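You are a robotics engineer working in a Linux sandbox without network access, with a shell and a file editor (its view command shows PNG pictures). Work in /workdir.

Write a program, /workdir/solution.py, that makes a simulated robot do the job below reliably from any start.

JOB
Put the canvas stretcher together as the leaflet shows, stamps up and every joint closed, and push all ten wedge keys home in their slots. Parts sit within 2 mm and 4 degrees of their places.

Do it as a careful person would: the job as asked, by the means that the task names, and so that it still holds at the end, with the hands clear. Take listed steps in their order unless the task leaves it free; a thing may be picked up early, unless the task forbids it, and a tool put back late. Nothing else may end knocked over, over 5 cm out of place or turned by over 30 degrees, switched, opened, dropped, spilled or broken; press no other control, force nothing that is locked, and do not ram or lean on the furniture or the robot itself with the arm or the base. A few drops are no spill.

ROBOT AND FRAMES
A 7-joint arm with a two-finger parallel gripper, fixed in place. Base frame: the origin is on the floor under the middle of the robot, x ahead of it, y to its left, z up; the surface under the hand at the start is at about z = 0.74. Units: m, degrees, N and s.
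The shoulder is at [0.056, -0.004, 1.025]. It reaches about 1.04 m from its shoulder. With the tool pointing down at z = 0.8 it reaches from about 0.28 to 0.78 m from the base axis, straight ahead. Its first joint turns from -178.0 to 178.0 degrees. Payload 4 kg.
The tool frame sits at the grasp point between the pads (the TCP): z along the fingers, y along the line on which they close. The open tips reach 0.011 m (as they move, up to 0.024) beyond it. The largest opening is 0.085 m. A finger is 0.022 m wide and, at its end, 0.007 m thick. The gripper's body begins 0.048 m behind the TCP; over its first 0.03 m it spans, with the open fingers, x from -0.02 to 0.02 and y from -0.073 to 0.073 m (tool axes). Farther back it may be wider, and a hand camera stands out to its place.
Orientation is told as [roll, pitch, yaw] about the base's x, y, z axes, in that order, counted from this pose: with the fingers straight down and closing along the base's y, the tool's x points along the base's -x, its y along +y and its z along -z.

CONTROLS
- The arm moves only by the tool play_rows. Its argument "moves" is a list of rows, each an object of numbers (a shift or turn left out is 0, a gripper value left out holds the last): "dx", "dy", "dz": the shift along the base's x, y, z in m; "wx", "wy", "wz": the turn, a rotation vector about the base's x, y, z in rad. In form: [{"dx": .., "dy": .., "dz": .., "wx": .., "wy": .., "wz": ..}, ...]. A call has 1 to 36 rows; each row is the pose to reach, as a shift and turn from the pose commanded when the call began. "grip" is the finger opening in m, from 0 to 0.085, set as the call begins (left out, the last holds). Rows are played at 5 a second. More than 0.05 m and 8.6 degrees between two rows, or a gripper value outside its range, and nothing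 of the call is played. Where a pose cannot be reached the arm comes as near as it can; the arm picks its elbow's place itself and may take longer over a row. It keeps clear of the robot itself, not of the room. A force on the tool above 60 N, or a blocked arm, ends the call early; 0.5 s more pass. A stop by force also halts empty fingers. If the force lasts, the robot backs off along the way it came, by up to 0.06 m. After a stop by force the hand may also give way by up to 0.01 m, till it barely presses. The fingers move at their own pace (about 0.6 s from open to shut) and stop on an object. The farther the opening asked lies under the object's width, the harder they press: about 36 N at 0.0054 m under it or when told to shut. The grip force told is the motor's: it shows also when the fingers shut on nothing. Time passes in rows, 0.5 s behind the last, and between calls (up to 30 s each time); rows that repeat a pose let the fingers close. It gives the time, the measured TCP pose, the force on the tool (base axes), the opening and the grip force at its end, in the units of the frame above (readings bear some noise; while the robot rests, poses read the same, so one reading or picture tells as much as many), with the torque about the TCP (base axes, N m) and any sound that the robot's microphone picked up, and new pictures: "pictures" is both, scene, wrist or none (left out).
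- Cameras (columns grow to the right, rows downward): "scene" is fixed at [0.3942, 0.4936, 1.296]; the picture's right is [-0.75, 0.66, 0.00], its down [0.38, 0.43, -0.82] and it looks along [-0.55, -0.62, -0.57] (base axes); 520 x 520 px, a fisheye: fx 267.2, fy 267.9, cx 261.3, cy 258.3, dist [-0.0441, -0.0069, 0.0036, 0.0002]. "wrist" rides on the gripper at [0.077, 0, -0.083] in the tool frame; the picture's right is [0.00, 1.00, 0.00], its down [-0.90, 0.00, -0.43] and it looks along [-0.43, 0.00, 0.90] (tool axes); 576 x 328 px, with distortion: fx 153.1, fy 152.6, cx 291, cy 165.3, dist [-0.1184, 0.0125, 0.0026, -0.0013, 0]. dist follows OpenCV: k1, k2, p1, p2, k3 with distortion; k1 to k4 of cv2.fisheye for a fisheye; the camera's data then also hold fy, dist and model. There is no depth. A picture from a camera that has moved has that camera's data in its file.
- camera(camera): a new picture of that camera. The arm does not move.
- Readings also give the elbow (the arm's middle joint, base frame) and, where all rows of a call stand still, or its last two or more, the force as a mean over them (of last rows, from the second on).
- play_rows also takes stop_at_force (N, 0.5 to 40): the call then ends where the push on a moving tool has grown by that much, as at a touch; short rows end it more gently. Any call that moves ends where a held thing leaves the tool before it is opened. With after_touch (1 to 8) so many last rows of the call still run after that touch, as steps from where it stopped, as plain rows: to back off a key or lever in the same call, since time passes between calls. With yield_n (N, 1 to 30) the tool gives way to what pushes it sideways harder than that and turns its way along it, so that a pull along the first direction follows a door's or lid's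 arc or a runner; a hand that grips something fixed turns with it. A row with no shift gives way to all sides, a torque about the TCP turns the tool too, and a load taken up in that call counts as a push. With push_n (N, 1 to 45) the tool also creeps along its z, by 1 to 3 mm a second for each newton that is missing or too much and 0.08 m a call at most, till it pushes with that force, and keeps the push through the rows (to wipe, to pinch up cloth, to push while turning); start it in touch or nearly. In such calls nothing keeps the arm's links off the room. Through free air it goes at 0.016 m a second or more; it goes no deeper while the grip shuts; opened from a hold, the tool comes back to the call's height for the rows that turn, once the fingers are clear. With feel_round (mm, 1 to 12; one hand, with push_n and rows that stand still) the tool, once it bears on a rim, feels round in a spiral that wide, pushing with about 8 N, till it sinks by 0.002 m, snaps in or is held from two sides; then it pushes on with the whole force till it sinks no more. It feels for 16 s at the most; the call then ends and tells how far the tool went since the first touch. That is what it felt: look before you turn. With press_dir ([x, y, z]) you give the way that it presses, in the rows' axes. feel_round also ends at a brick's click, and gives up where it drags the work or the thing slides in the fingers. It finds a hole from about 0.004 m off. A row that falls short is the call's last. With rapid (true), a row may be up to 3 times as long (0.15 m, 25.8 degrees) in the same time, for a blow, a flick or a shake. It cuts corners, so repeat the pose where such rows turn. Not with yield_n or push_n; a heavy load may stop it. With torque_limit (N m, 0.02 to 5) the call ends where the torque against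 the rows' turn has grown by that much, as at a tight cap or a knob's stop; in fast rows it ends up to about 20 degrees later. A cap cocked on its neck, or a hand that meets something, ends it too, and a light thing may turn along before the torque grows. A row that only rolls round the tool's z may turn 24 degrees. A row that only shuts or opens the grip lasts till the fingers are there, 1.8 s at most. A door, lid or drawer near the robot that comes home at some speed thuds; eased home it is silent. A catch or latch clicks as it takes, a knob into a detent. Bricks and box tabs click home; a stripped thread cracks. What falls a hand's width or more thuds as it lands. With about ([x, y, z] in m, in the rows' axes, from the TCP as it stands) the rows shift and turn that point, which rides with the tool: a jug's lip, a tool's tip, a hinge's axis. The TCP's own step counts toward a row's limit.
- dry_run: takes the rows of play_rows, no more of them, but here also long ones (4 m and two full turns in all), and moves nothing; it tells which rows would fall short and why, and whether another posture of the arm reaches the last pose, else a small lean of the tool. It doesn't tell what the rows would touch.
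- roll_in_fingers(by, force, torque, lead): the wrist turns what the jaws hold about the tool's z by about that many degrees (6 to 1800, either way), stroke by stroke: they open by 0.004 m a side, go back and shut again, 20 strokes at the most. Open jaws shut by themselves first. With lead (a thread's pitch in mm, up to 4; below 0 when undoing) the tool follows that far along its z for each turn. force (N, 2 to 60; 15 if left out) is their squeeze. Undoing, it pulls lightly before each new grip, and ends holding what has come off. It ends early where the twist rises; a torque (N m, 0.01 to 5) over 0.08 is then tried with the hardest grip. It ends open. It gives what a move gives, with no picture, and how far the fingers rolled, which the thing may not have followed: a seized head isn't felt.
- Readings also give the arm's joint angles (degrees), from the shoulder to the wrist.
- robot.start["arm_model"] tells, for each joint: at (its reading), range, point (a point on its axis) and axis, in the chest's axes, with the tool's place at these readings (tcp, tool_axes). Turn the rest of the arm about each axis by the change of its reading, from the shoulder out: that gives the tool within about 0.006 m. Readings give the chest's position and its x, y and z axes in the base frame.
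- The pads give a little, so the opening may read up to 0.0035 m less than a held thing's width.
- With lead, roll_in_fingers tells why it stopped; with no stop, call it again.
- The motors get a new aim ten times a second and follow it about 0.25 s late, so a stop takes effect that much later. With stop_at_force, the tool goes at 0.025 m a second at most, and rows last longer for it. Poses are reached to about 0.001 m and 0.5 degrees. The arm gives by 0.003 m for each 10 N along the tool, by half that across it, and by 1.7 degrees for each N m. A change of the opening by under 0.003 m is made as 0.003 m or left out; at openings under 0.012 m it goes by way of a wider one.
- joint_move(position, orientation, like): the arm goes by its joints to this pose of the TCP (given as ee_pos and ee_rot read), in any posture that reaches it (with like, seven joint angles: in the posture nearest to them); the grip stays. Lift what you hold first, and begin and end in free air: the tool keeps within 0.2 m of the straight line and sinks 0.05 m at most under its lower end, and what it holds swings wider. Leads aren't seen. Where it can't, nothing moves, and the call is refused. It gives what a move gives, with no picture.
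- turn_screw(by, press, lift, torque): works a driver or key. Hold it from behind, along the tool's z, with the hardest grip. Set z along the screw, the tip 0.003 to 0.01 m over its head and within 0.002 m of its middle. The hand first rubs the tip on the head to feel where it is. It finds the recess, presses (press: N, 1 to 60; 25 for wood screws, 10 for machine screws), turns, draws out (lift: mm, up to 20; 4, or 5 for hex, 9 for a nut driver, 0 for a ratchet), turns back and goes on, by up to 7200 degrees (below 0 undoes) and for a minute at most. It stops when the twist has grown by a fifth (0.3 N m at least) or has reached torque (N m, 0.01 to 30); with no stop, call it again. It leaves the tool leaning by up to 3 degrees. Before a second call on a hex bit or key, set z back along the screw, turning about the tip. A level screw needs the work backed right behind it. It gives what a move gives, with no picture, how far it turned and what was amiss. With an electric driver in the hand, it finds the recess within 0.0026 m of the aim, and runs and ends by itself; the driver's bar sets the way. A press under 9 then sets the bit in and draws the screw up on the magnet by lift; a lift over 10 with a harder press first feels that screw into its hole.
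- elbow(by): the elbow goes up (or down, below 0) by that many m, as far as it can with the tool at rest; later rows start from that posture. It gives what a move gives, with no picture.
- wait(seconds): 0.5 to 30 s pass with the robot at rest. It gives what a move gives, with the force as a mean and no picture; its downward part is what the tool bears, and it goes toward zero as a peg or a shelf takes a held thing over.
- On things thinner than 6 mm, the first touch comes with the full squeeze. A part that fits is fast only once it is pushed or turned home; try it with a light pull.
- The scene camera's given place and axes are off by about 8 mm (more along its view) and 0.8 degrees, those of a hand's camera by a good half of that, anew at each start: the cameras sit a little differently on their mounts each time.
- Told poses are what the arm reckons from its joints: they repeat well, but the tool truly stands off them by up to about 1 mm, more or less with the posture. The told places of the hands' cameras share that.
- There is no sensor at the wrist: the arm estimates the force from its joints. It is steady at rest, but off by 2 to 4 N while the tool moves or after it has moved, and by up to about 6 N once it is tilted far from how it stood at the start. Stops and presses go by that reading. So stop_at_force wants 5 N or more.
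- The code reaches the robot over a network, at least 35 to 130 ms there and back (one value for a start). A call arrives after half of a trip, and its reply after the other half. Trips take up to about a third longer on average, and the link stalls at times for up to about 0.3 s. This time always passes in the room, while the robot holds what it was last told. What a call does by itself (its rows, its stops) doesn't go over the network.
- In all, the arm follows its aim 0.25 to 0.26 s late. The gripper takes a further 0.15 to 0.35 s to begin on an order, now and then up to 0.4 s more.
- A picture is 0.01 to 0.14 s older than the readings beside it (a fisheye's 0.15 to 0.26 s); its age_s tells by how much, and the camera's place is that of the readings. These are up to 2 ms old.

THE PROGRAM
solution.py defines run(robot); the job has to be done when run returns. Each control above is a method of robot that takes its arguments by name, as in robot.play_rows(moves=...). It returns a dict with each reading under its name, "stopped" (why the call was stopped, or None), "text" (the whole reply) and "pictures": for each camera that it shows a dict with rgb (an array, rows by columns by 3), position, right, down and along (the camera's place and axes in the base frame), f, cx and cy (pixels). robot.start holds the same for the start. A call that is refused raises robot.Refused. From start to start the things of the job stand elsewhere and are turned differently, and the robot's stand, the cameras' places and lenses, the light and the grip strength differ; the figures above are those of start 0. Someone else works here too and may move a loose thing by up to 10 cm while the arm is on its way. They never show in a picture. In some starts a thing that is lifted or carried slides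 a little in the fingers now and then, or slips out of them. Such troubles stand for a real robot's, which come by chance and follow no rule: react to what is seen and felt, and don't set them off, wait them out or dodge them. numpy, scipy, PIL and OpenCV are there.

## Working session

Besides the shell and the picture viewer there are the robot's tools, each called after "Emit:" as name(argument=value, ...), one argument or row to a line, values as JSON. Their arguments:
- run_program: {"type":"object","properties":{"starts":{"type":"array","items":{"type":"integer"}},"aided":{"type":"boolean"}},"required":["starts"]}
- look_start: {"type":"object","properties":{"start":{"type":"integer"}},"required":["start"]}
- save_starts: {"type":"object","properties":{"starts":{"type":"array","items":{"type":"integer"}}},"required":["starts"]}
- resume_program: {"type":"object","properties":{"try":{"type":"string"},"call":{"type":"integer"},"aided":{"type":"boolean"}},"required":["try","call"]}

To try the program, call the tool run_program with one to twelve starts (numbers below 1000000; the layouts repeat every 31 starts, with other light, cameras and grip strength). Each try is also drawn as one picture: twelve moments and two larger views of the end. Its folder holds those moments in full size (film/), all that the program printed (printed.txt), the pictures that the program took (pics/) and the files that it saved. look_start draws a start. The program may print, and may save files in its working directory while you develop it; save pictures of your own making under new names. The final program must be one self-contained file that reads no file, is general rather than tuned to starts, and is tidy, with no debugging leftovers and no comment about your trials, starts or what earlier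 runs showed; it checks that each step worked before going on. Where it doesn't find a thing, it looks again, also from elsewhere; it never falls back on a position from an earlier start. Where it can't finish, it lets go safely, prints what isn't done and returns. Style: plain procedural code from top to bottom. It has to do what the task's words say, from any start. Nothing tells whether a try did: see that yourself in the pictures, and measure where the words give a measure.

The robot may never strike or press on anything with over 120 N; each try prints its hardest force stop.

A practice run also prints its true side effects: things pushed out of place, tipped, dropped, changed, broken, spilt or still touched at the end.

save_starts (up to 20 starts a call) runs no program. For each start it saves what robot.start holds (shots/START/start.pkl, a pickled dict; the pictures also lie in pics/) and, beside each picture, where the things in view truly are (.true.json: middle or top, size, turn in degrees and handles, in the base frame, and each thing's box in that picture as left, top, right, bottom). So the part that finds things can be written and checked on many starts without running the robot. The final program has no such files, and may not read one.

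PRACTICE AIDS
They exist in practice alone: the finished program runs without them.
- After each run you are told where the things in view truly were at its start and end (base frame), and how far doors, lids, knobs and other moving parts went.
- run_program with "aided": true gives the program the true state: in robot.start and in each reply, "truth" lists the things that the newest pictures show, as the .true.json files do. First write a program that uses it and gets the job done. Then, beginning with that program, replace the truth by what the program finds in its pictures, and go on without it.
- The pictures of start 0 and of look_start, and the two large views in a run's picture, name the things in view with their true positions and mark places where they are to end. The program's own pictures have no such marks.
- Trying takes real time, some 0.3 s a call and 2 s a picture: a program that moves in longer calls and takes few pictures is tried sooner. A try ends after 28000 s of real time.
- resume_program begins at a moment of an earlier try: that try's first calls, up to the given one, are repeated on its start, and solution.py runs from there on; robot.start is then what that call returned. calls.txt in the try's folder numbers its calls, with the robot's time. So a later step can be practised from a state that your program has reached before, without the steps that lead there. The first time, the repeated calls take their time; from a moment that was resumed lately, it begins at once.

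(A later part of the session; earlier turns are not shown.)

```bash
cd /workdir; cat m5.py; ls runs/011*/ runs/011*/pics runs/010*/pics | head -80; cat runs/011*/printed.txt | cut -c1-200 | head -120
```

```text
import cv2,numpy as np
from scipy.optimize import least_squares
from scipy.ndimage import gaussian_filter,map_coordinates
im=cv2.imread('v/lc.png')[:,:,::-1].astype(float)
src=np.float32([[1103,686],[1421,682],[1434,928],[1097,934]])
dst=np.float32([[0,0],[350,0],[350,240],[0,240]])*4+80
H=cv2.getPerspectiveTransform(src,dst)
r=cv2.warpPerspective(im,H,(1560,1120),flags=cv2.INTER_CUBIC)
o=np.clip(r,0,255).astype(np.uint8).copy()
for x in range(0,351,10):
    o[60:75,80+4*x]=255,0,0
    if x%50==0: cv2.putText(o,str(x),(70+4*x,55),0,0.5,(255,0,0),1)
for y in range(0,241,10):
    o[80+4*y,60:75]=255,0,0
    if y%20==0: cv2.putText(o,str(y),(20,85+4*y),0,0.5,(255,0,0),1)
cv2.imwrite('v/a.png',o[:,:,::-1])
b=r[...,2]
for name,x in (('key',218),('gap',250),('keylow',132),('gaplow',100)):
    p=b[:,80+4*x-12:80+4*x+12].mean(1)
    g=np.gradient(gaussian_filter(p,2))
    idx=[i for i in range(5,len(g)-5) if abs(g[i])>0.8 and abs(g[i])==abs(g[i-5:i+6]).max()]
    print(name,[((i-80)/4,round(g[i],1)) for i in idx])
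runs/010_start1/pics:
150_wrist.json
150_wrist.png
158_wrist.json
158_wrist.png
162_wrist.json
162_wrist.png
165_wrist.json
165_wrist.png
173_wrist.json
173_wrist.png
184_wrist.json
184_wrist.png
187_wrist.json
187_wrist.png
189_wrist.json
189_wrist.png

runs/011_start1/:
calls.txt
film
film.png
pics
printed.txt
solution.py

runs/011_start1/pics:
191_wrist.json
191_wrist.png
192_wrist.json
192_wrist.png
200_wrist.json
200_wrist.png
204_wrist.json
204_wrist.png
208_wrist.json
208_wrist.png
213_wrist.json
213_wrist.png
217_wrist.json
217_wrist.png
221_wrist.json
221_wrist.png
225_wrist.json
225_wrist.png
230_wrist.json
230_wrist.png
234_wrist.json
234_wrist.png
238_wrist.json
238_wrist.png
239_wrist.json
239_wrist.png
240_wrist.json
240_wrist.png
 188.3 [0.5265, -0.1778, 0.8272] [0.1, 0.0, -179.7] F [1.0, -0.7, -0.6] M [0.33, 0.21, -0.13] op 0.0303 0.0   [-25, 39, -7, 92, 6, 47, 15]
go [ 0.495 -0.177  0.82 ] 180.0 -> 189.7 [0.4954, -0.1761, 0.8197] [0.1, 0.0, 179.8] F [0.4, 0.2, -1.0] M [0.22, 0.14, 0.0] op 0.0 21.3   [-26, 37, -7, 99, 6, 43, 16]
    short stretcher bar [0.47, 0.085, 0.75] 0.0 0 [0.74, 0.76]
    short stretcher bar [0.47, -0.227, 0.75] -180.0 0 [0.74, 0.76]
    crossbar [0.47, -0.071, 0.75] 0.0 0 [0.74, 0.76]
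    long stretcher bar [0.371, -0.07, 0.75] 90.0 0 [0.74, 0.76]
    wedge key [0.54, -0.178, 0.745] -90.0 3 [0.741, 0.749]
    long stretcher bar [0.57, -0.071, 0.75] -90.0 0 [0.74, 0.76]
go [ 0.495 -0.177  0.77 ] 180.0 -> 190.7 [0.4952, -0.1771, 0.7696] [0.1, -0.1, 179.8] F [0.7, -0.1, 0.3] M [0.24, 0.21, -0.01] op 0.0 20.9   [-26, 43, -6, 101, 7, 36, 15]
by [  0.   0. -12.] -> 191.9 [0.4943, -0.1774, 0.7624] [0.1, 0.0, 179.8] F [0.8, -0.1, 1.4] M [0.17, 0.11, -0.09] op 0.0 21.5 stopped in row 2: the force on the tool changed by  [-26, 43, -6, 101, 7, 
by [0. 0. 2.] -> 192.7 [0.4956, -0.1771, 0.7647] [0.1, 0.0, 179.8] F [0.9, 0.4, 0.2] M [0.11, 0.13, -0.18] op 0.0 21.1   [-26, 43, -6, 101, 7, 35, 15]
by [2. 0. 0.] -> 193.4 [0.497, -0.177, 0.7648] [0.1, 0.0, 179.8] F [0.4, 0.4, 0.2] M [0.08, 0.1, -0.27] op 0.0 21.2   [-26, 43, -6, 101, 7, 35, 15]
by [2. 0. 0.] -> 194.2 [0.4992, -0.1774, 0.7646] [0.1, 0.0, 179.8] F [0.2, 0.5, 0.2] M [0.07, 0.11, -0.31] op 0.0 21.2   [-26, 43, -6, 100, 7, 35, 15]
by [2. 0. 0.] -> 194.9 [0.501, -0.1771, 0.7646] [0.1, -0.1, 179.8] F [0.2, 0.3, 0.0] M [0.03, 0.04, -0.32] op 0.0 20.6   [-25, 44, -6, 100, 7, 36, 15]
by [2. 0. 0.] -> 195.7 [0.503, -0.1769, 0.7644] [0.1, 0.0, 179.8] F [0.4, 0.2, 0.1] M [0.01, 0.2, -0.19] op 0.0 21.2   [-25, 44, -6, 99, 7, 36, 15]
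    short stretcher bar [0.47, 0.085, 0.75] 0.0 0 [0.74, 0.76]
    short stretcher bar [0.47, -0.227, 0.75] -180.0 0 [0.74, 0.76]
    crossbar [0.47, -0.071, 0.75] 0.0 0 [0.74, 0.76]
    long stretcher bar [0.371, -0.07, 0.75] 90.0 0 [0.74, 0.76]
    wedge key [0.54, -0.178, 0.745] -90.0 3 [0.741, 0.749]
    long stretcher bar [0.57, -0.071, 0.75] -90.0 0 [0.74, 0.76]
by [2. 0. 0.] -> 196.4 [0.505, -0.1776, 0.7646] [0.1, 0.0, 179.8] F [-0.1, -0.1, 0.1] M [-0.03, 0.1, -0.13] op 0.0 16.4   [-25, 44, -6, 99, 7, 36, 15]
by [2. 0. 0.] -> 197.2 [0.5072, -0.177, 0.7644] [0.1, 0.0, 179.8] F [-0.1, -0.6, -0.2] M [0.1, -0.02, -0.04] op 0.0 16.5   [-25, 44, -6, 99, 7, 36, 15]
by [2. 0. 0.] -> 197.9 [0.5088, -0.1767, 0.7646] [0.1, 0.0, 179.8] F [0.1, -0.6, -0.3] M [0.15, -0.01, 0.03] op 0.0 20.9   [-25, 44, -6, 98, 7, 37, 15]
by [2. 0. 0.] -> 198.7 [0.5106, -0.1774, 0.7642] [0.1, 0.0, 179.8] F [0.1, 0.1, -0.4] M [-0.03, 0.05, 0.03] op 0.0 21.2   [-25, 44, -6, 98, 7, 37, 15]
    short stretcher bar [0.47, 0.085, 0.75] 0.0 0 [0.74, 0.76]
    short stretcher bar [0.47, -0.227, 0.75] -180.0 0 [0.74, 0.76]
    crossbar [0.47, -0.071, 0.75] 0.0 0 [0.74, 0.76]
    long stretcher bar [0.371, -0.07, 0.75] 90.0 0 [0.74, 0.76]
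    wedge key [0.546, -0.178, 0.746] -90.0 2 [0.742, 0.749]
    long stretcher bar [0.57, -0.071, 0.75] -90.0 0 [0.74, 0.76]
by [2. 0. 0.] -> 199.4 [0.5123, -0.1772, 0.7641] [0.1, -0.1, 179.8] F [-1.9, 0.3, 0.3] M [-0.01, -0.02, 0.01] op 0.0 15.8   [-25, 45, -6, 97, 7, 37, 15]
by [2. 0. 0.] -> 200.2 [0.5124, -0.1773, 0.764] [0.1, -0.4, 179.7] F [-5.3, -0.1, 0.9] M [-0.06, 0.04, 0.03] op 0.0 16.6   [-25, 45, -6, 97, 7, 38, 15]
by [2. 0. 0.] -> 200.9 [0.5125, -0.1774, 0.764] [0.0, -0.6, 179.8] F [-7.2, 0.8, 1.9] M [-0.03, 0.09, 0.06] op 0.0 15.5   [-25, 45, -6, 97, 7, 38, 15]
by [2. 0. 0.] -> 201.7 [0.5126, -0.1774, 0.764] [0.0, -0.8, 179.7] F [-10.1, 0.6, 2.9] M [-0.04, 0.12, 0.07] op 0.0 16.3   [-25, 45, -5, 97, 7, 38, 15]
    short stretcher bar [0.47, 0.085, 0.75] 0.0 0 [0.74, 0.76]
    short stretcher bar [0.47, -0.227, 0.75] -180.0 0 [0.74, 0.76]
    crossbar [0.47, -0.071, 0.75] 0.0 0 [0.74, 0.76]
    long stretcher bar [0.371, -0.07, 0.75] 90.0 0 [0.74, 0.76]
    wedge key [0.547, -0.178, 0.746] -90.0 2 [0.743, 0.749]
    long stretcher bar [0.57, -0.071, 0.75] -90.0 0 [0.74, 0.76]
by [2. 0. 0.] -> 202.4 [0.5127, -0.1775, 0.7639] [-0.3, -0.9, -180.0] F [-13.0, 0.4, 4.0] M [-0.07, 0.23, 0.04] op 0.0 16.2   [-25, 45, -6, 96, 7, 39, 15]
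by [2. 0. 0.] -> 203.2 [0.5128, -0.1776, 0.7637] [-0.4, -1.2, -179.9] F [-16.1, 1.5, 5.4] M [-0.06, 0.31, 0.05] op 0.0 15.9   [-25, 45, -6, 96, 7, 39, 15]
by [2. 0. 0.] -> 203.9 [0.5128, -0.1776, 0.7636] [-0.4, -1.5, -180.0] F [-18.7, 1.2, 5.1] M [-0.06, 0.34, 0.06] op 0.0 15.9   [-25, 45, -6, 96, 7, 40, 15]
by [2. 0. 0.] -> 204.7 [0.5129, -0.1776, 0.7637] [-0.4, -1.7, 180.0] F [-21.9, 1.0, 5.9] M [-0.05, 0.39, 0.06] op 0.0 16.3   [-25, 46, -6, 95, 7, 40, 15]
    short stretcher bar [0.47, 0.085, 0.75] 0.0 0 [0.74, 0.76]
    short stretcher bar [0.47, -0.227, 0.75] -180.0 0 [0.74, 0.76]
    crossbar [0.47, -0.071, 0.75] 0.0 0 [0.74, 0.76]
    long stretcher bar [0.371, -0.07, 0.75] 90.0 0 [0.74, 0.76]
    wedge key [0.547, -0.178, 0.746] -90.0 2 [0.743, 0.749]
    long stretcher bar [0.57, -0.071, 0.75] -90.0 0 [0.74, 0.76]
by [2. 0. 0.] -> 205.4 [0.5131, -0.1776, 0.7637] [-0.5, -2.0, 180.0] F [-25.4, 2.1, 7.5] M [-0.05, 0.46, 0.06] op 0.0 16.0   [-25, 46, -6, 95, 7, 41, 15]
by [2. 0. 0.] -> 206.2 [0.5132, -0.1776, 0.7637] [-0.5, -2.3, 179.9] F [-28.0, 1.7, 8.6] M [-0.04, 0.49, 0.07] op 0.0 16.8   [-25, 46, -6, 95, 7, 41, 15]
by [2. 0. 0.] -> 206.9 [0.5133, -0.1776, 0.7638] [-0.5, -2.6, 179.9] F [-28.6, 0.9, 8.7] M [-0.07, 0.5, 0.06] op 0.0 16.2   [-24, 46, -5, 94, 7, 42, 15]
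by [2. 0. 0.] -> 207.7 [0.5134, -0.1777, 0.7638] [-0.6, -2.9, 179.9] F [-28.9, 1.0, 10.2] M [-0.09, 0.47, 0.11] op 0.0 16.0   [-24, 46, -6, 94, 7, 42, 15]
    short stretcher bar [0.47, 0.085, 0.75] 0.0 0 [0.74, 0.76]
    short stretcher bar [0.47, -0.227, 0.75] -180.0 0 [0.74, 0.76]
    crossbar [0.47, -0.071, 0.75] 0.0 0 [0.74, 0.76]
    long stretcher bar [0.371, -0.07, 0.75] 90.0 0 [0.74, 0.76]
    wedge key [0.547, -0.178, 0.746] -90.0 2 [0.742, 0.749]
    long stretcher bar [0.57, -0.071, 0.75] -90.0 0 [0.74, 0.76]
by [2. 0. 0.] -> 208.4 [0.5137, -0.1777, 0.7638] [-0.6, -3.2, 179.9] F [-29.1, 0.1, 10.2] M [-0.11, 0.49, 0.14] op 0.0 16.0   [-24, 46, -5, 93, 7, 43, 15]
by [2. 0. 0.] -> 209.2 [0.5137, -0.1777, 0.7638] [-0.6, -3.4, 179.9] F [-28.9, -0.5, 10.0] M [-0.12, 0.51, 0.14] op 0.0 15.8   [-24, 46, -5, 93, 7, 43, 15]
by [2. 0. 0.] -> 209.9 [0.5138, -0.1777, 0.7638] [-0.7, -3.8, 179.9] F [-28.4, -0.6, 10.0] M [-0.09, 0.59, 0.08] op 0.0 16.0   [-24, 47, -5, 93, 7, 44, 15]
by [2. 0. 0.] -> 210.7 [0.5141, -0.1777, 0.7641] [-0.7, -4.2, 179.9] F [-28.9, -1.6, 9.6] M [-0.11, 0.57, 0.07] op 0.0 16.4   [-24, 47, -5, 92, 7, 44, 15]
    short stretcher bar [0.47, 0.085, 0.75] 0.0 0 [0.74, 0.76]
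    short stretcher bar [0.47, -0.227, 0.75] -180.0 0 [0.74, 0.76]
    crossbar [0.47, -0.071, 0.75] 0.0 0 [0.74, 0.76]
    long stretcher bar [0.371, -0.07, 0.75] 90.0 0 [0.74, 0.76]
    wedge key [0.547, -0.178, 0.746] -90.0 2 [0.742, 0.749]
    long stretcher bar [0.57, -0.071, 0.75] -90.0 0 [0.74, 0.76]
by [2. 0. 0.] -> 211.4 [0.5142, -0.1777, 0.7641] [-0.8, -4.6, 179.9] F [-28.9, -1.5, 8.9] M [-0.1, 0.53, 0.09] op 0.0 16.1   [-24, 47, -5, 92, 7, 45, 15]
by [2. 0. 0.] -> 212.2 [0.5143, -0.1776, 0.7642] [-0.9, -4.9, 179.8] F [-29.2, -2.5, 8.4] M [-0.11, 0.57, 0.1] op 0.0 15.7   [-24, 47, -5, 91, 7, 46, 14]
by [2. 0. 0.] -> 212.9 [0.5144, -0.1776, 0.7642] [-0.9, -5.2, 179.8] F [-29.6, -3.4, 8.3] M [-0.12, 0.59, 0.07] op 0.0 15.8   [-24, 47, -5, 91, 7, 46, 14]
by [2. 0. 0.] -> 214.2 [0.5141, -0.1776, 0.7643] [-1.0, -5.8, 179.8] F [-1.4, 0.6, 1.2] M [0.01, 0.35, 0.06] op 0.0 15.8 stopped in row 1: the arm was blocked; the command  [-24, 47, -5, 90, 7, 47, 15
    short stretcher bar [0.47, 0.085, 0.75] 0.0 0 [0.74, 0.76]
    short stretcher bar [0.47, -0.227, 0.75] -180.0 0 [0.74, 0.76]
    crossbar [0.47, -0.071, 0.75] 0.0 0 [0.74, 0.76]
    long stretcher bar [0.371, -0.07, 0.75] 90.0 0 [0.74, 0.76]
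    wedge key [0.547, -0.178, 0.746] -90.0 2 [0.743, 0.749]
    long stretcher bar [0.57, -0.071, 0.75] -90.0 0 [0.74, 0.76]
by [2. 0. 0.] -> 215.0 [0.5143, -0.1777, 0.7643] [-1.0, -6.0, 179.8] F [-4.5, 1.3, 1.2] M [0.04, 0.43, 0.03] op 0.0 16.1   [-24, 48, -5, 90, 7, 47, 15]
by [2. 0. 0.] -> 215.7 [0.5145, -0.1777, 0.7643] [-1.1, -6.3, 179.8] F [-7.8, 1.3, 2.7] M [0.04, 0.47, 0.05] op 0.0 15.8   [-24, 48, -5, 90, 7, 48, 15]
by [2. 0. 0.] -> 216.4 [0.5145, -0.1777, 0.7643] [-1.1, -6.4, 179.8] F [-9.1, 1.0, 2.9] M [0.03, 0.51, 0.05] op 0.0 16.3   [-24, 48, -5, 89, 7, 48, 14]
by [2. 0. 0.] -> 217.2 [0.5146, -0.1777, 0.7644] [-1.1, -6.7, 179.8] F [-11.5, 0.4, 4.0] M [0.04, 0.53, 0.04] op 0.0 15.9   [-23, 48, -5, 89, 7, 48, 14]
    short stretcher bar [0.47, 0.085, 0.75] 0.0 0 [0.74, 0.76]
    short stretcher bar [0.47, -0.227, 0.75] -180.0 0 [0.74, 0.76]
    crossbar [0.47, -0.071, 0.75] 0.0 0 [0.74, 0.76]
    long stretcher bar [0.371, -0.07, 0.75] 90.0 0 [0.74, 0.76]
    wedge key [0.547, -0.178, 0.746] -90.0 2 [0.743, 0.749]
    long stretcher bar [0.57, -0.071, 0.75] -90.0 0 [0.74, 0.76]
by [2. 0. 0.] -> 218.0 [0.5147, -0.1778, 0.7644] [-1.2, -6.9, 179.8] F [-15.5, 1.7, 7.3] M [0.07, 0.58, 0.08] op 0.0 16.1   [-23, 48, -5, 89, 7, 49, 14]
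by [2. 0. 0.] -> 218.7 [0.5148, -0.1778, 0.7644] [-1.2, -7.2, 179.8] F [-18.9, 1.6, 8.4] M [0.05, 0.66, 0.08] op 0.0 16.3   [-23, 48, -5, 88, 7, 49, 14]
by [2. 0. 0.] -> 219.5 [0.515, -0.1778, 0.7644] [-1.2, -7.5, 179.7] F [-22.1, 1.4, 9.5] M [0.05, 0.71, 0.09] op 0.0 16.0   [-23, 49, -5, 88, 7, 50, 14]
by [2. 0. 0.] -> 220.2 [0.5151, -0.1778, 0.7644] [-1.3, -7.8, 179.8] F [-25.1, 2.4, 10.6] M [0.07, 0.77, 0.13] op 0.0 16.1   [-23, 49, -5, 88, 7, 50, 14]
    short stretcher bar [0.47, 0.085, 0.75] 0.0 0 [0.74, 0.76]
    short stretcher bar [0.47, -0.227, 0.75] -180.0 0 [0.74, 0.76]
    crossbar [0.47, -0.071, 0.75] 0.0 0 [0.74, 0.76]
    long stretcher bar [0.371, -0.07, 0.75] 90.0 0 [0.74, 0.76]
    wedge key [0.547, -0.178, 0.746] -90.0 2 [0.742, 0.749]
    long stretcher bar [0.57, -0.071, 0.75] -90.0 0 [0.74, 0.76]
by [2. 0. 0.] -> 221.0 [0.5152, -0.1778, 0.7642] [-1.3, -8.0, 179.7] F [-27.2, 1.8, 11.0] M [0.05, 0.8, 0.11] op 0.0 16.1   [-23, 49, -5, 87, 7, 51, 14]
by [2. 0. 0.] -> 221.7 [0.5153, -0.1778, 0.7643] [-1.3, -8.4, 179.7] F [-27.6, 0.9, 10.7] M [0.07, 0.83, 0.15] op 0.0 15.8   [-23, 49, -5, 87, 7, 51, 14]
by [2. 0. 0.] -> 222.5 [0.5154, -0.1779, 0.7643] [-1.4, -8.8, 179.7] F [-27.8, 1.2, 10.2] M [0.01, 0.78, 0.11] op 0.0 15.8   [-23, 49, -5, 86, 7, 52, 14]
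by [2. 0. 0.] -> 223.2 [0.5155, -0.1779, 0.7643] [-1.4, -9.1, 179.7] F [-28.1, 0.0, 9.8] M [0.02, 0.79, 0.12] op 0.0 15.9   [-23, 50, -5, 86, 7, 53, 14]
    short stretcher bar [0.47, 0.085, 0.75] 0.0 0 [0.74, 0.76]
    short stretcher bar [0.47, -0.227, 0.75] -180.0 0 [0.74, 0.76]
    crossbar [0.47, -0.071, 0.75] 0.0 0 [0.74, 0.76]
    long stretcher bar [0.371, -0.07, 0.75] 90.0 0 [0.74, 0.76]
    wedge key [0.547, -0.178, 0.746] -90.0 2 [0.742, 0.749]
    long stretcher bar [0.57, -0.071, 0.75] -90.0 0 [0.74, 0.76]
by [-40.   0.   0.] -> 224.8 [0.4984, -0.1777, 0.7639] [-1.0, -5.6, 179.8] F [1.7, -0.7, -0.2] M [0.26, 0.36, 0.1] op 0.0 21.2   [-24, 46, -5, 94, 7, 45, 15]
    short stretcher bar [0.47, 0.085, 0.75] 0.0 0 [0.74, 0.76]
    short stretcher bar [0.47, -0.227, 0.75] -180.0 0 [0.74, 0.76]
    crossbar [0.47, -0.071, 0.75] 0.0 0 [0.74, 0.76]
    long stretcher bar [0.371, -0.07, 0.75] 90.0 0 [0.74, 0.76]
    wedge key [0.547, -0.178, 0.746] -90.0 2 [0.743, 0.749]
    long stretcher bar [0.57, -0.071, 0.75] -90.0 0 [0.74, 0.76]
by [ 0.  0. 60.] -> 226.5 [0.4988, -0.1774, 0.8232] [-1.0, -5.6, 179.8] F [-1.2, 0.4, 0.0] M [0.11, -0.04, -0.05] op 0.0 20.9   [-25, 40, -6, 92, 6, 53, 16]
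    short stretcher bar [0.47, 0.085, 0.75] 0.0 0 [0.74, 0.76]
```

```bash
cd /workdir; diff <(cat base.py) runs/010_start1/solution.py | grep '^>' | cut -c3- | head -50; grep -v "^    \(short\|cross\|long\)" runs/010_start1/printed.txt | cut -c1-130 | head -70; python - <<'E'
import cv2,numpy as np
a=[cv2.imread(f'runs/010_start1/pics/{n}_wrist.png')[40:300,130:450] for n in('162','165','173','184','187','189')]
cv2.imwrite('v/a.png',cv2.resize(np.vstack([np.hstack(a[:3]),np.hstack(a[3:])]),None,fx=1.4,fy=1.4))
E
```

```text
def run(robot):
    a=Arm(robot); a.show()
    a.by([-0.003,0,0]); a.by([0,0,0],hold=3,grip=0.052); a.by([0,0,0.06],2,pictures='wrist')
    def setz(z):
        for k in range(6):
            e=z-a.p[2]
            if abs(e)<0.00025: break
            a.by([0,0,e])
    def pick(x):
        a.go([x,0.422,0.82],90,grip=0.032)
        a.go([x,0.422,0.777],90); a.go([x,0.422,0.777],90)
        a.by([0,0,-0.012],2,stop_at_force=5); z0=a.p[2]; a.by([0,0,0.001]);
        a.by([0,0,0],hold=4,grip=0.0); h=a.p[2]-z0; a.by([0,0,0.04],2,pictures='wrist')
    pick(0.413)
    a.go([0.505,-0.1775,0.81],180); a.go([0.505,-0.1775,0.77],180)
    a.by([0,0,-0.012],2,stop_at_force=5,pictures='wrist'); z0=a.p[2]
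    a.by([0,0,0.0043]); setz(z0+0.0043)
    for k in range(20):
        a.by([0.002,0,0],pictures='wrist' if k in (1,8) else 'none')
        if a.last['contact_force'][0]<-12: break
    print(a.last['text'])
    a.by([-0.008,0,0],2,hold=1,pictures='wrist');a.by([-0.004,0,0],2,hold=1);a.by([-0.004,0,0],2,hold=1,pictures='wrist')
    a.by([0,0,0],hold=3,grip=0.03); a.by([0,0,0.06],2,pictures='wrist')
 146.5 [0.371, -0.1136, 0.7653] [0.7, -0.1, 89.9] F [-4.9, -0.4, 2.4] M [0.07, 0.2, 0.03] op 0.0401 25.7   [-9, 34, 13, 128, -22, 
by [-3.  0.  0.] -> 147.3 [0.3708, -0.1136, 0.7655] [0.3, -0.1, 89.9] F [-0.2, -1.1, 1.5] M [0.42, 0.28, 0.15] op 0.0401 25.8   [-
by [0 0 0] -> 149.2 [0.3708, -0.1136, 0.7655] [0.3, -0.1, 89.9] F [0.5, -0.8, 0.9] M [0.26, 0.23, 0.16] op 0.0524 0.1   [-10, 34, 
by [ 0.  0. 60.] -> 150.3 [0.3702, -0.114, 0.8256] [0.2, -0.1, 89.9] F [0.4, -0.2, 0.4] M [0.18, 0.1, -0.06] op 0.0524 0.0   [-5, 
go [0.413 0.422 0.82 ] 90.0 -> 154.1 [0.414, 0.4211, 0.8199] [-0.2, 0.2, 89.9] F [0.2, -0.2, -1.1] M [0.02, 0.07, -0.12] op 0.0323
go [0.413 0.422 0.777] 90.0 -> 155.6 [0.4121, 0.4231, 0.7775] [0.1, 0.0, 90.0] F [1.0, 0.0, -0.7] M [0.11, 0.12, 0.0] op 0.0323 0.
go [0.413 0.422 0.777] 90.0 -> 156.3 [0.4132, 0.422, 0.7773] [0.1, 0.0, 90.0] F [0.9, 0.5, -0.7] M [-0.02, 0.14, 0.03] op 0.0323 0
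by [  0.   0. -12.] -> 157.6 [0.4129, 0.422, 0.7705] [0.1, 0.1, 90.0] F [0.8, -0.3, 0.7] M [0.01, 0.21, 0.04] op 0.0323 0.0 stoppe
by [0. 0. 1.] -> 158.3 [0.4128, 0.422, 0.7716] [0.1, 0.1, 90.0] F [0.8, -0.1, -0.1] M [0.09, 0.18, 0.01] op 0.0323 0.1   [61, 50, 
by [0 0 0] -> 160.3 [0.4128, 0.422, 0.7716] [0.1, 0.1, 90.0] F [0.9, -0.1, 0.0] M [0.07, 0.17, 0.02] op 0.0221 25.3   [61, 50, 20,
by [ 0.  0. 40.] -> 161.2 [0.4134, 0.4218, 0.8117] [0.1, 0.0, 90.0] F [0.0, -0.1, -1.4] M [0.22, 0.4, -0.12] op 0.0221 25.0   [62,
go [ 0.505  -0.1775  0.81  ] 180.0 -> 164.6 [0.505, -0.1776, 0.8093] [-0.2, -0.1, 180.0] F [-0.1, 0.8, 0.0] M [0.01, 0.03, -0.12] 
go [ 0.505  -0.1775  0.77  ] 180.0 -> 165.5 [0.5043, -0.1777, 0.7699] [0.1, 0.0, -179.6] F [0.4, 1.0, -0.4] M [-0.08, 0.37, -0.1] 
by [  0.   0. -12.] -> 166.8 [0.5043, -0.1772, 0.7629] [0.1, 0.0, -179.6] F [0.2, 0.3, 0.2] M [0.05, 0.22, -0.07] op 0.0221 25.7 s
by [0.  0.  4.3] -> 167.7 [0.5048, -0.1771, 0.767] [0.1, 0.1, -179.6] F [-0.7, 0.6, 0.0] M [0.08, 0.15, -0.02] op 0.0221 26.1   [-
by [2. 0. 0.] -> 168.4 [0.5069, -0.1765, 0.7671] [0.1, 0.0, -179.6] F [-0.6, 0.6, 0.2] M [0.03, 0.06, -0.01] op 0.0221 26.1   [-25
by [2. 0. 0.] -> 169.2 [0.5086, -0.1771, 0.7664] [0.1, 0.0, -179.6] F [-1.0, 0.4, 0.6] M [0.0, -0.07, -0.12] op 0.0221 25.9   [-25
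by [2. 0. 0.] -> 169.9 [0.5108, -0.1767, 0.7666] [0.1, 0.0, -179.6] F [-1.0, 0.2, 0.8] M [0.07, -0.15, -0.11] op 0.0221 25.5   [-2
by [2. 0. 0.] -> 170.7 [0.513, -0.1775, 0.7675] [0.1, 0.0, -179.6] F [-1.1, -0.3, 0.5] M [0.15, -0.15, -0.22] op 0.0221 25.8   [-2
by [2. 0. 0.] -> 171.4 [0.5151, -0.1769, 0.7673] [0.1, 0.0, -179.6] F [-0.9, -0.2, 0.7] M [0.25, -0.02, -0.14] op 0.0221 25.5   [-
by [2. 0. 0.] -> 172.2 [0.517, -0.1775, 0.7673] [0.1, 0.0, -179.6] F [-1.0, -0.3, 0.9] M [0.23, -0.02, -0.08] op 0.0221 25.3   [-2
by [2. 0. 0.] -> 172.9 [0.519, -0.177, 0.767] [0.1, 0.0, -179.6] F [-0.5, -0.1, 0.8] M [0.14, 0.07, -0.08] op 0.0221 25.9   [-25, 
by [2. 0. 0.] -> 173.7 [0.5209, -0.1766, 0.7669] [0.1, 0.0, -179.6] F [-0.6, -0.4, 0.4] M [0.2, 0.02, -0.02] op 0.0221 25.9   [-25
by [2. 0. 0.] -> 174.4 [0.5232, -0.1774, 0.7669] [0.1, 0.1, -179.6] F [-0.3, -0.2, 0.9] M [0.28, 0.04, -0.01] op 0.0221 26.3   [-2
by [2. 0. 0.] -> 175.2 [0.5245, -0.177, 0.767] [0.1, 0.0, -179.6] F [-0.4, -0.1, 0.8] M [0.19, 0.03, -0.06] op 0.0221 25.6   [-25,
by [2. 0. 0.] -> 175.9 [0.5265, -0.1768, 0.767] [0.1, 0.0, -179.6] F [-0.5, 0.0, 0.6] M [0.16, 0.03, 0.03] op 0.0221 26.1   [-24, 
by [2. 0. 0.] -> 176.7 [0.5285, -0.1772, 0.7668] [0.1, 0.0, -179.6] F [-0.8, 0.1, 0.8] M [0.2, 0.0, 0.05] op 0.0221 25.4   [-24, 4
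by [2. 0. 0.] -> 177.4 [0.5311, -0.1768, 0.7668] [0.1, 0.0, -179.6] F [-0.8, 0.0, 0.5] M [0.19, -0.13, -0.1] op 0.0221 26.3   [-24
by [2. 0. 0.] -> 178.2 [0.5322, -0.177, 0.7667] [0.1, 0.0, -179.7] F [-1.1, -0.5, 0.6] M [0.14, -0.02, -0.09] op 0.0221 25.7   [-2
by [2. 0. 0.] -> 178.9 [0.5323, -0.1772, 0.7661] [0.0, -0.4, -179.6] F [-5.3, 0.1, 1.4] M [0.25, 0.04, -0.02] op 0.0221 25.8   [-2
by [2. 0. 0.] -> 179.7 [0.5323, -0.1772, 0.7661] [0.0, -0.6, -179.6] F [-6.8, 0.1, 1.8] M [0.26, 0.07, 0.0] op 0.0221 26.1   [-24,
by [2. 0. 0.] -> 180.4 [0.5324, -0.1772, 0.766] [0.0, -0.8, -179.7] F [-9.2, -0.2, 2.9] M [0.27, 0.12, -0.01] op 0.0221 25.9   [-2
by [2. 0. 0.] -> 181.2 [0.5326, -0.1773, 0.7658] [0.0, -1.2, -179.7] F [-11.8, -0.2, 3.7] M [0.2, 0.19, -0.03] op 0.0221 25.9   [-
by [2. 0. 0.] -> 182.2 [0.5341, -0.1779, 0.7654] [0.0, -1.3, -179.8] F [-12.8, -0.1, 4.2] M [0.16, 0.4, -0.1] op 0.0221 25.6   [-2
clock: 182.2
ee_pos: [0.5341, -0.1779, 0.7654]
ee_rot: [0.0, -1.3, -179.8]
contact_force: [-12.8, -0.1, 4.2]
moment: [0.16, 0.4, -0.1]
opening: 0.0221
grasp_force: 25.6
joint angles: [-24.3, 47.3, -6.3, 92.0, 7.5, 42.4, 14.5]
elbow: [0.3389, -0.132, 1.3111]
joints allow a turn about the tool's z of: [240.0, -200.0]
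chest position: [-0.0004, 0.0, 1.0246]
chest axes: [[1.0, 0.0, 0.0003], [0.0, 1.0, 0.0], [-0.0003, 0.0, 1.0]]
by [-8.  0.  0.] -> 183.3 [0.5337, -0.1772, 0.7668] [0.2, -0.1, -179.7] F [-2.7, -0.8, 0.4] M [0.14, 0.08, -0.11] op 0.0221 26.1  
by [-4.  0.  0.] -> 184.5 [0.531, -0.1773, 0.7667] [0.1, 0.0, -179.6] F [1.3, 0.3, 0.4] M [0.06, 0.16, 0.02] op 0.0221 25.3   [-24
by [-4.  0.  0.] -> 185.6 [0.5267, -0.1771, 0.7673] [0.1, 0.0, -179.6] F [1.0, 0.1, 0.0] M [0.04, 0.17, -0.06] op 0.0221 25.4   [-
by [0 0 0] -> 187.4 [0.5269, -0.1771, 0.7673] [0.1, 0.0, -179.6] F [1.0, 0.0, 0.6] M [0.02, 0.14, -0.04] op 0.0303 0.0   [-24, 45,
by [ 0.  0. 60.] -> 188.3 [0.5263, -0.1779, 0.8272] [0.1, 0.0, -179.7] F [1.0, -0.7, -0.6] M [0.33, 0.21, -0.13] op 0.0303 0.0   [
```

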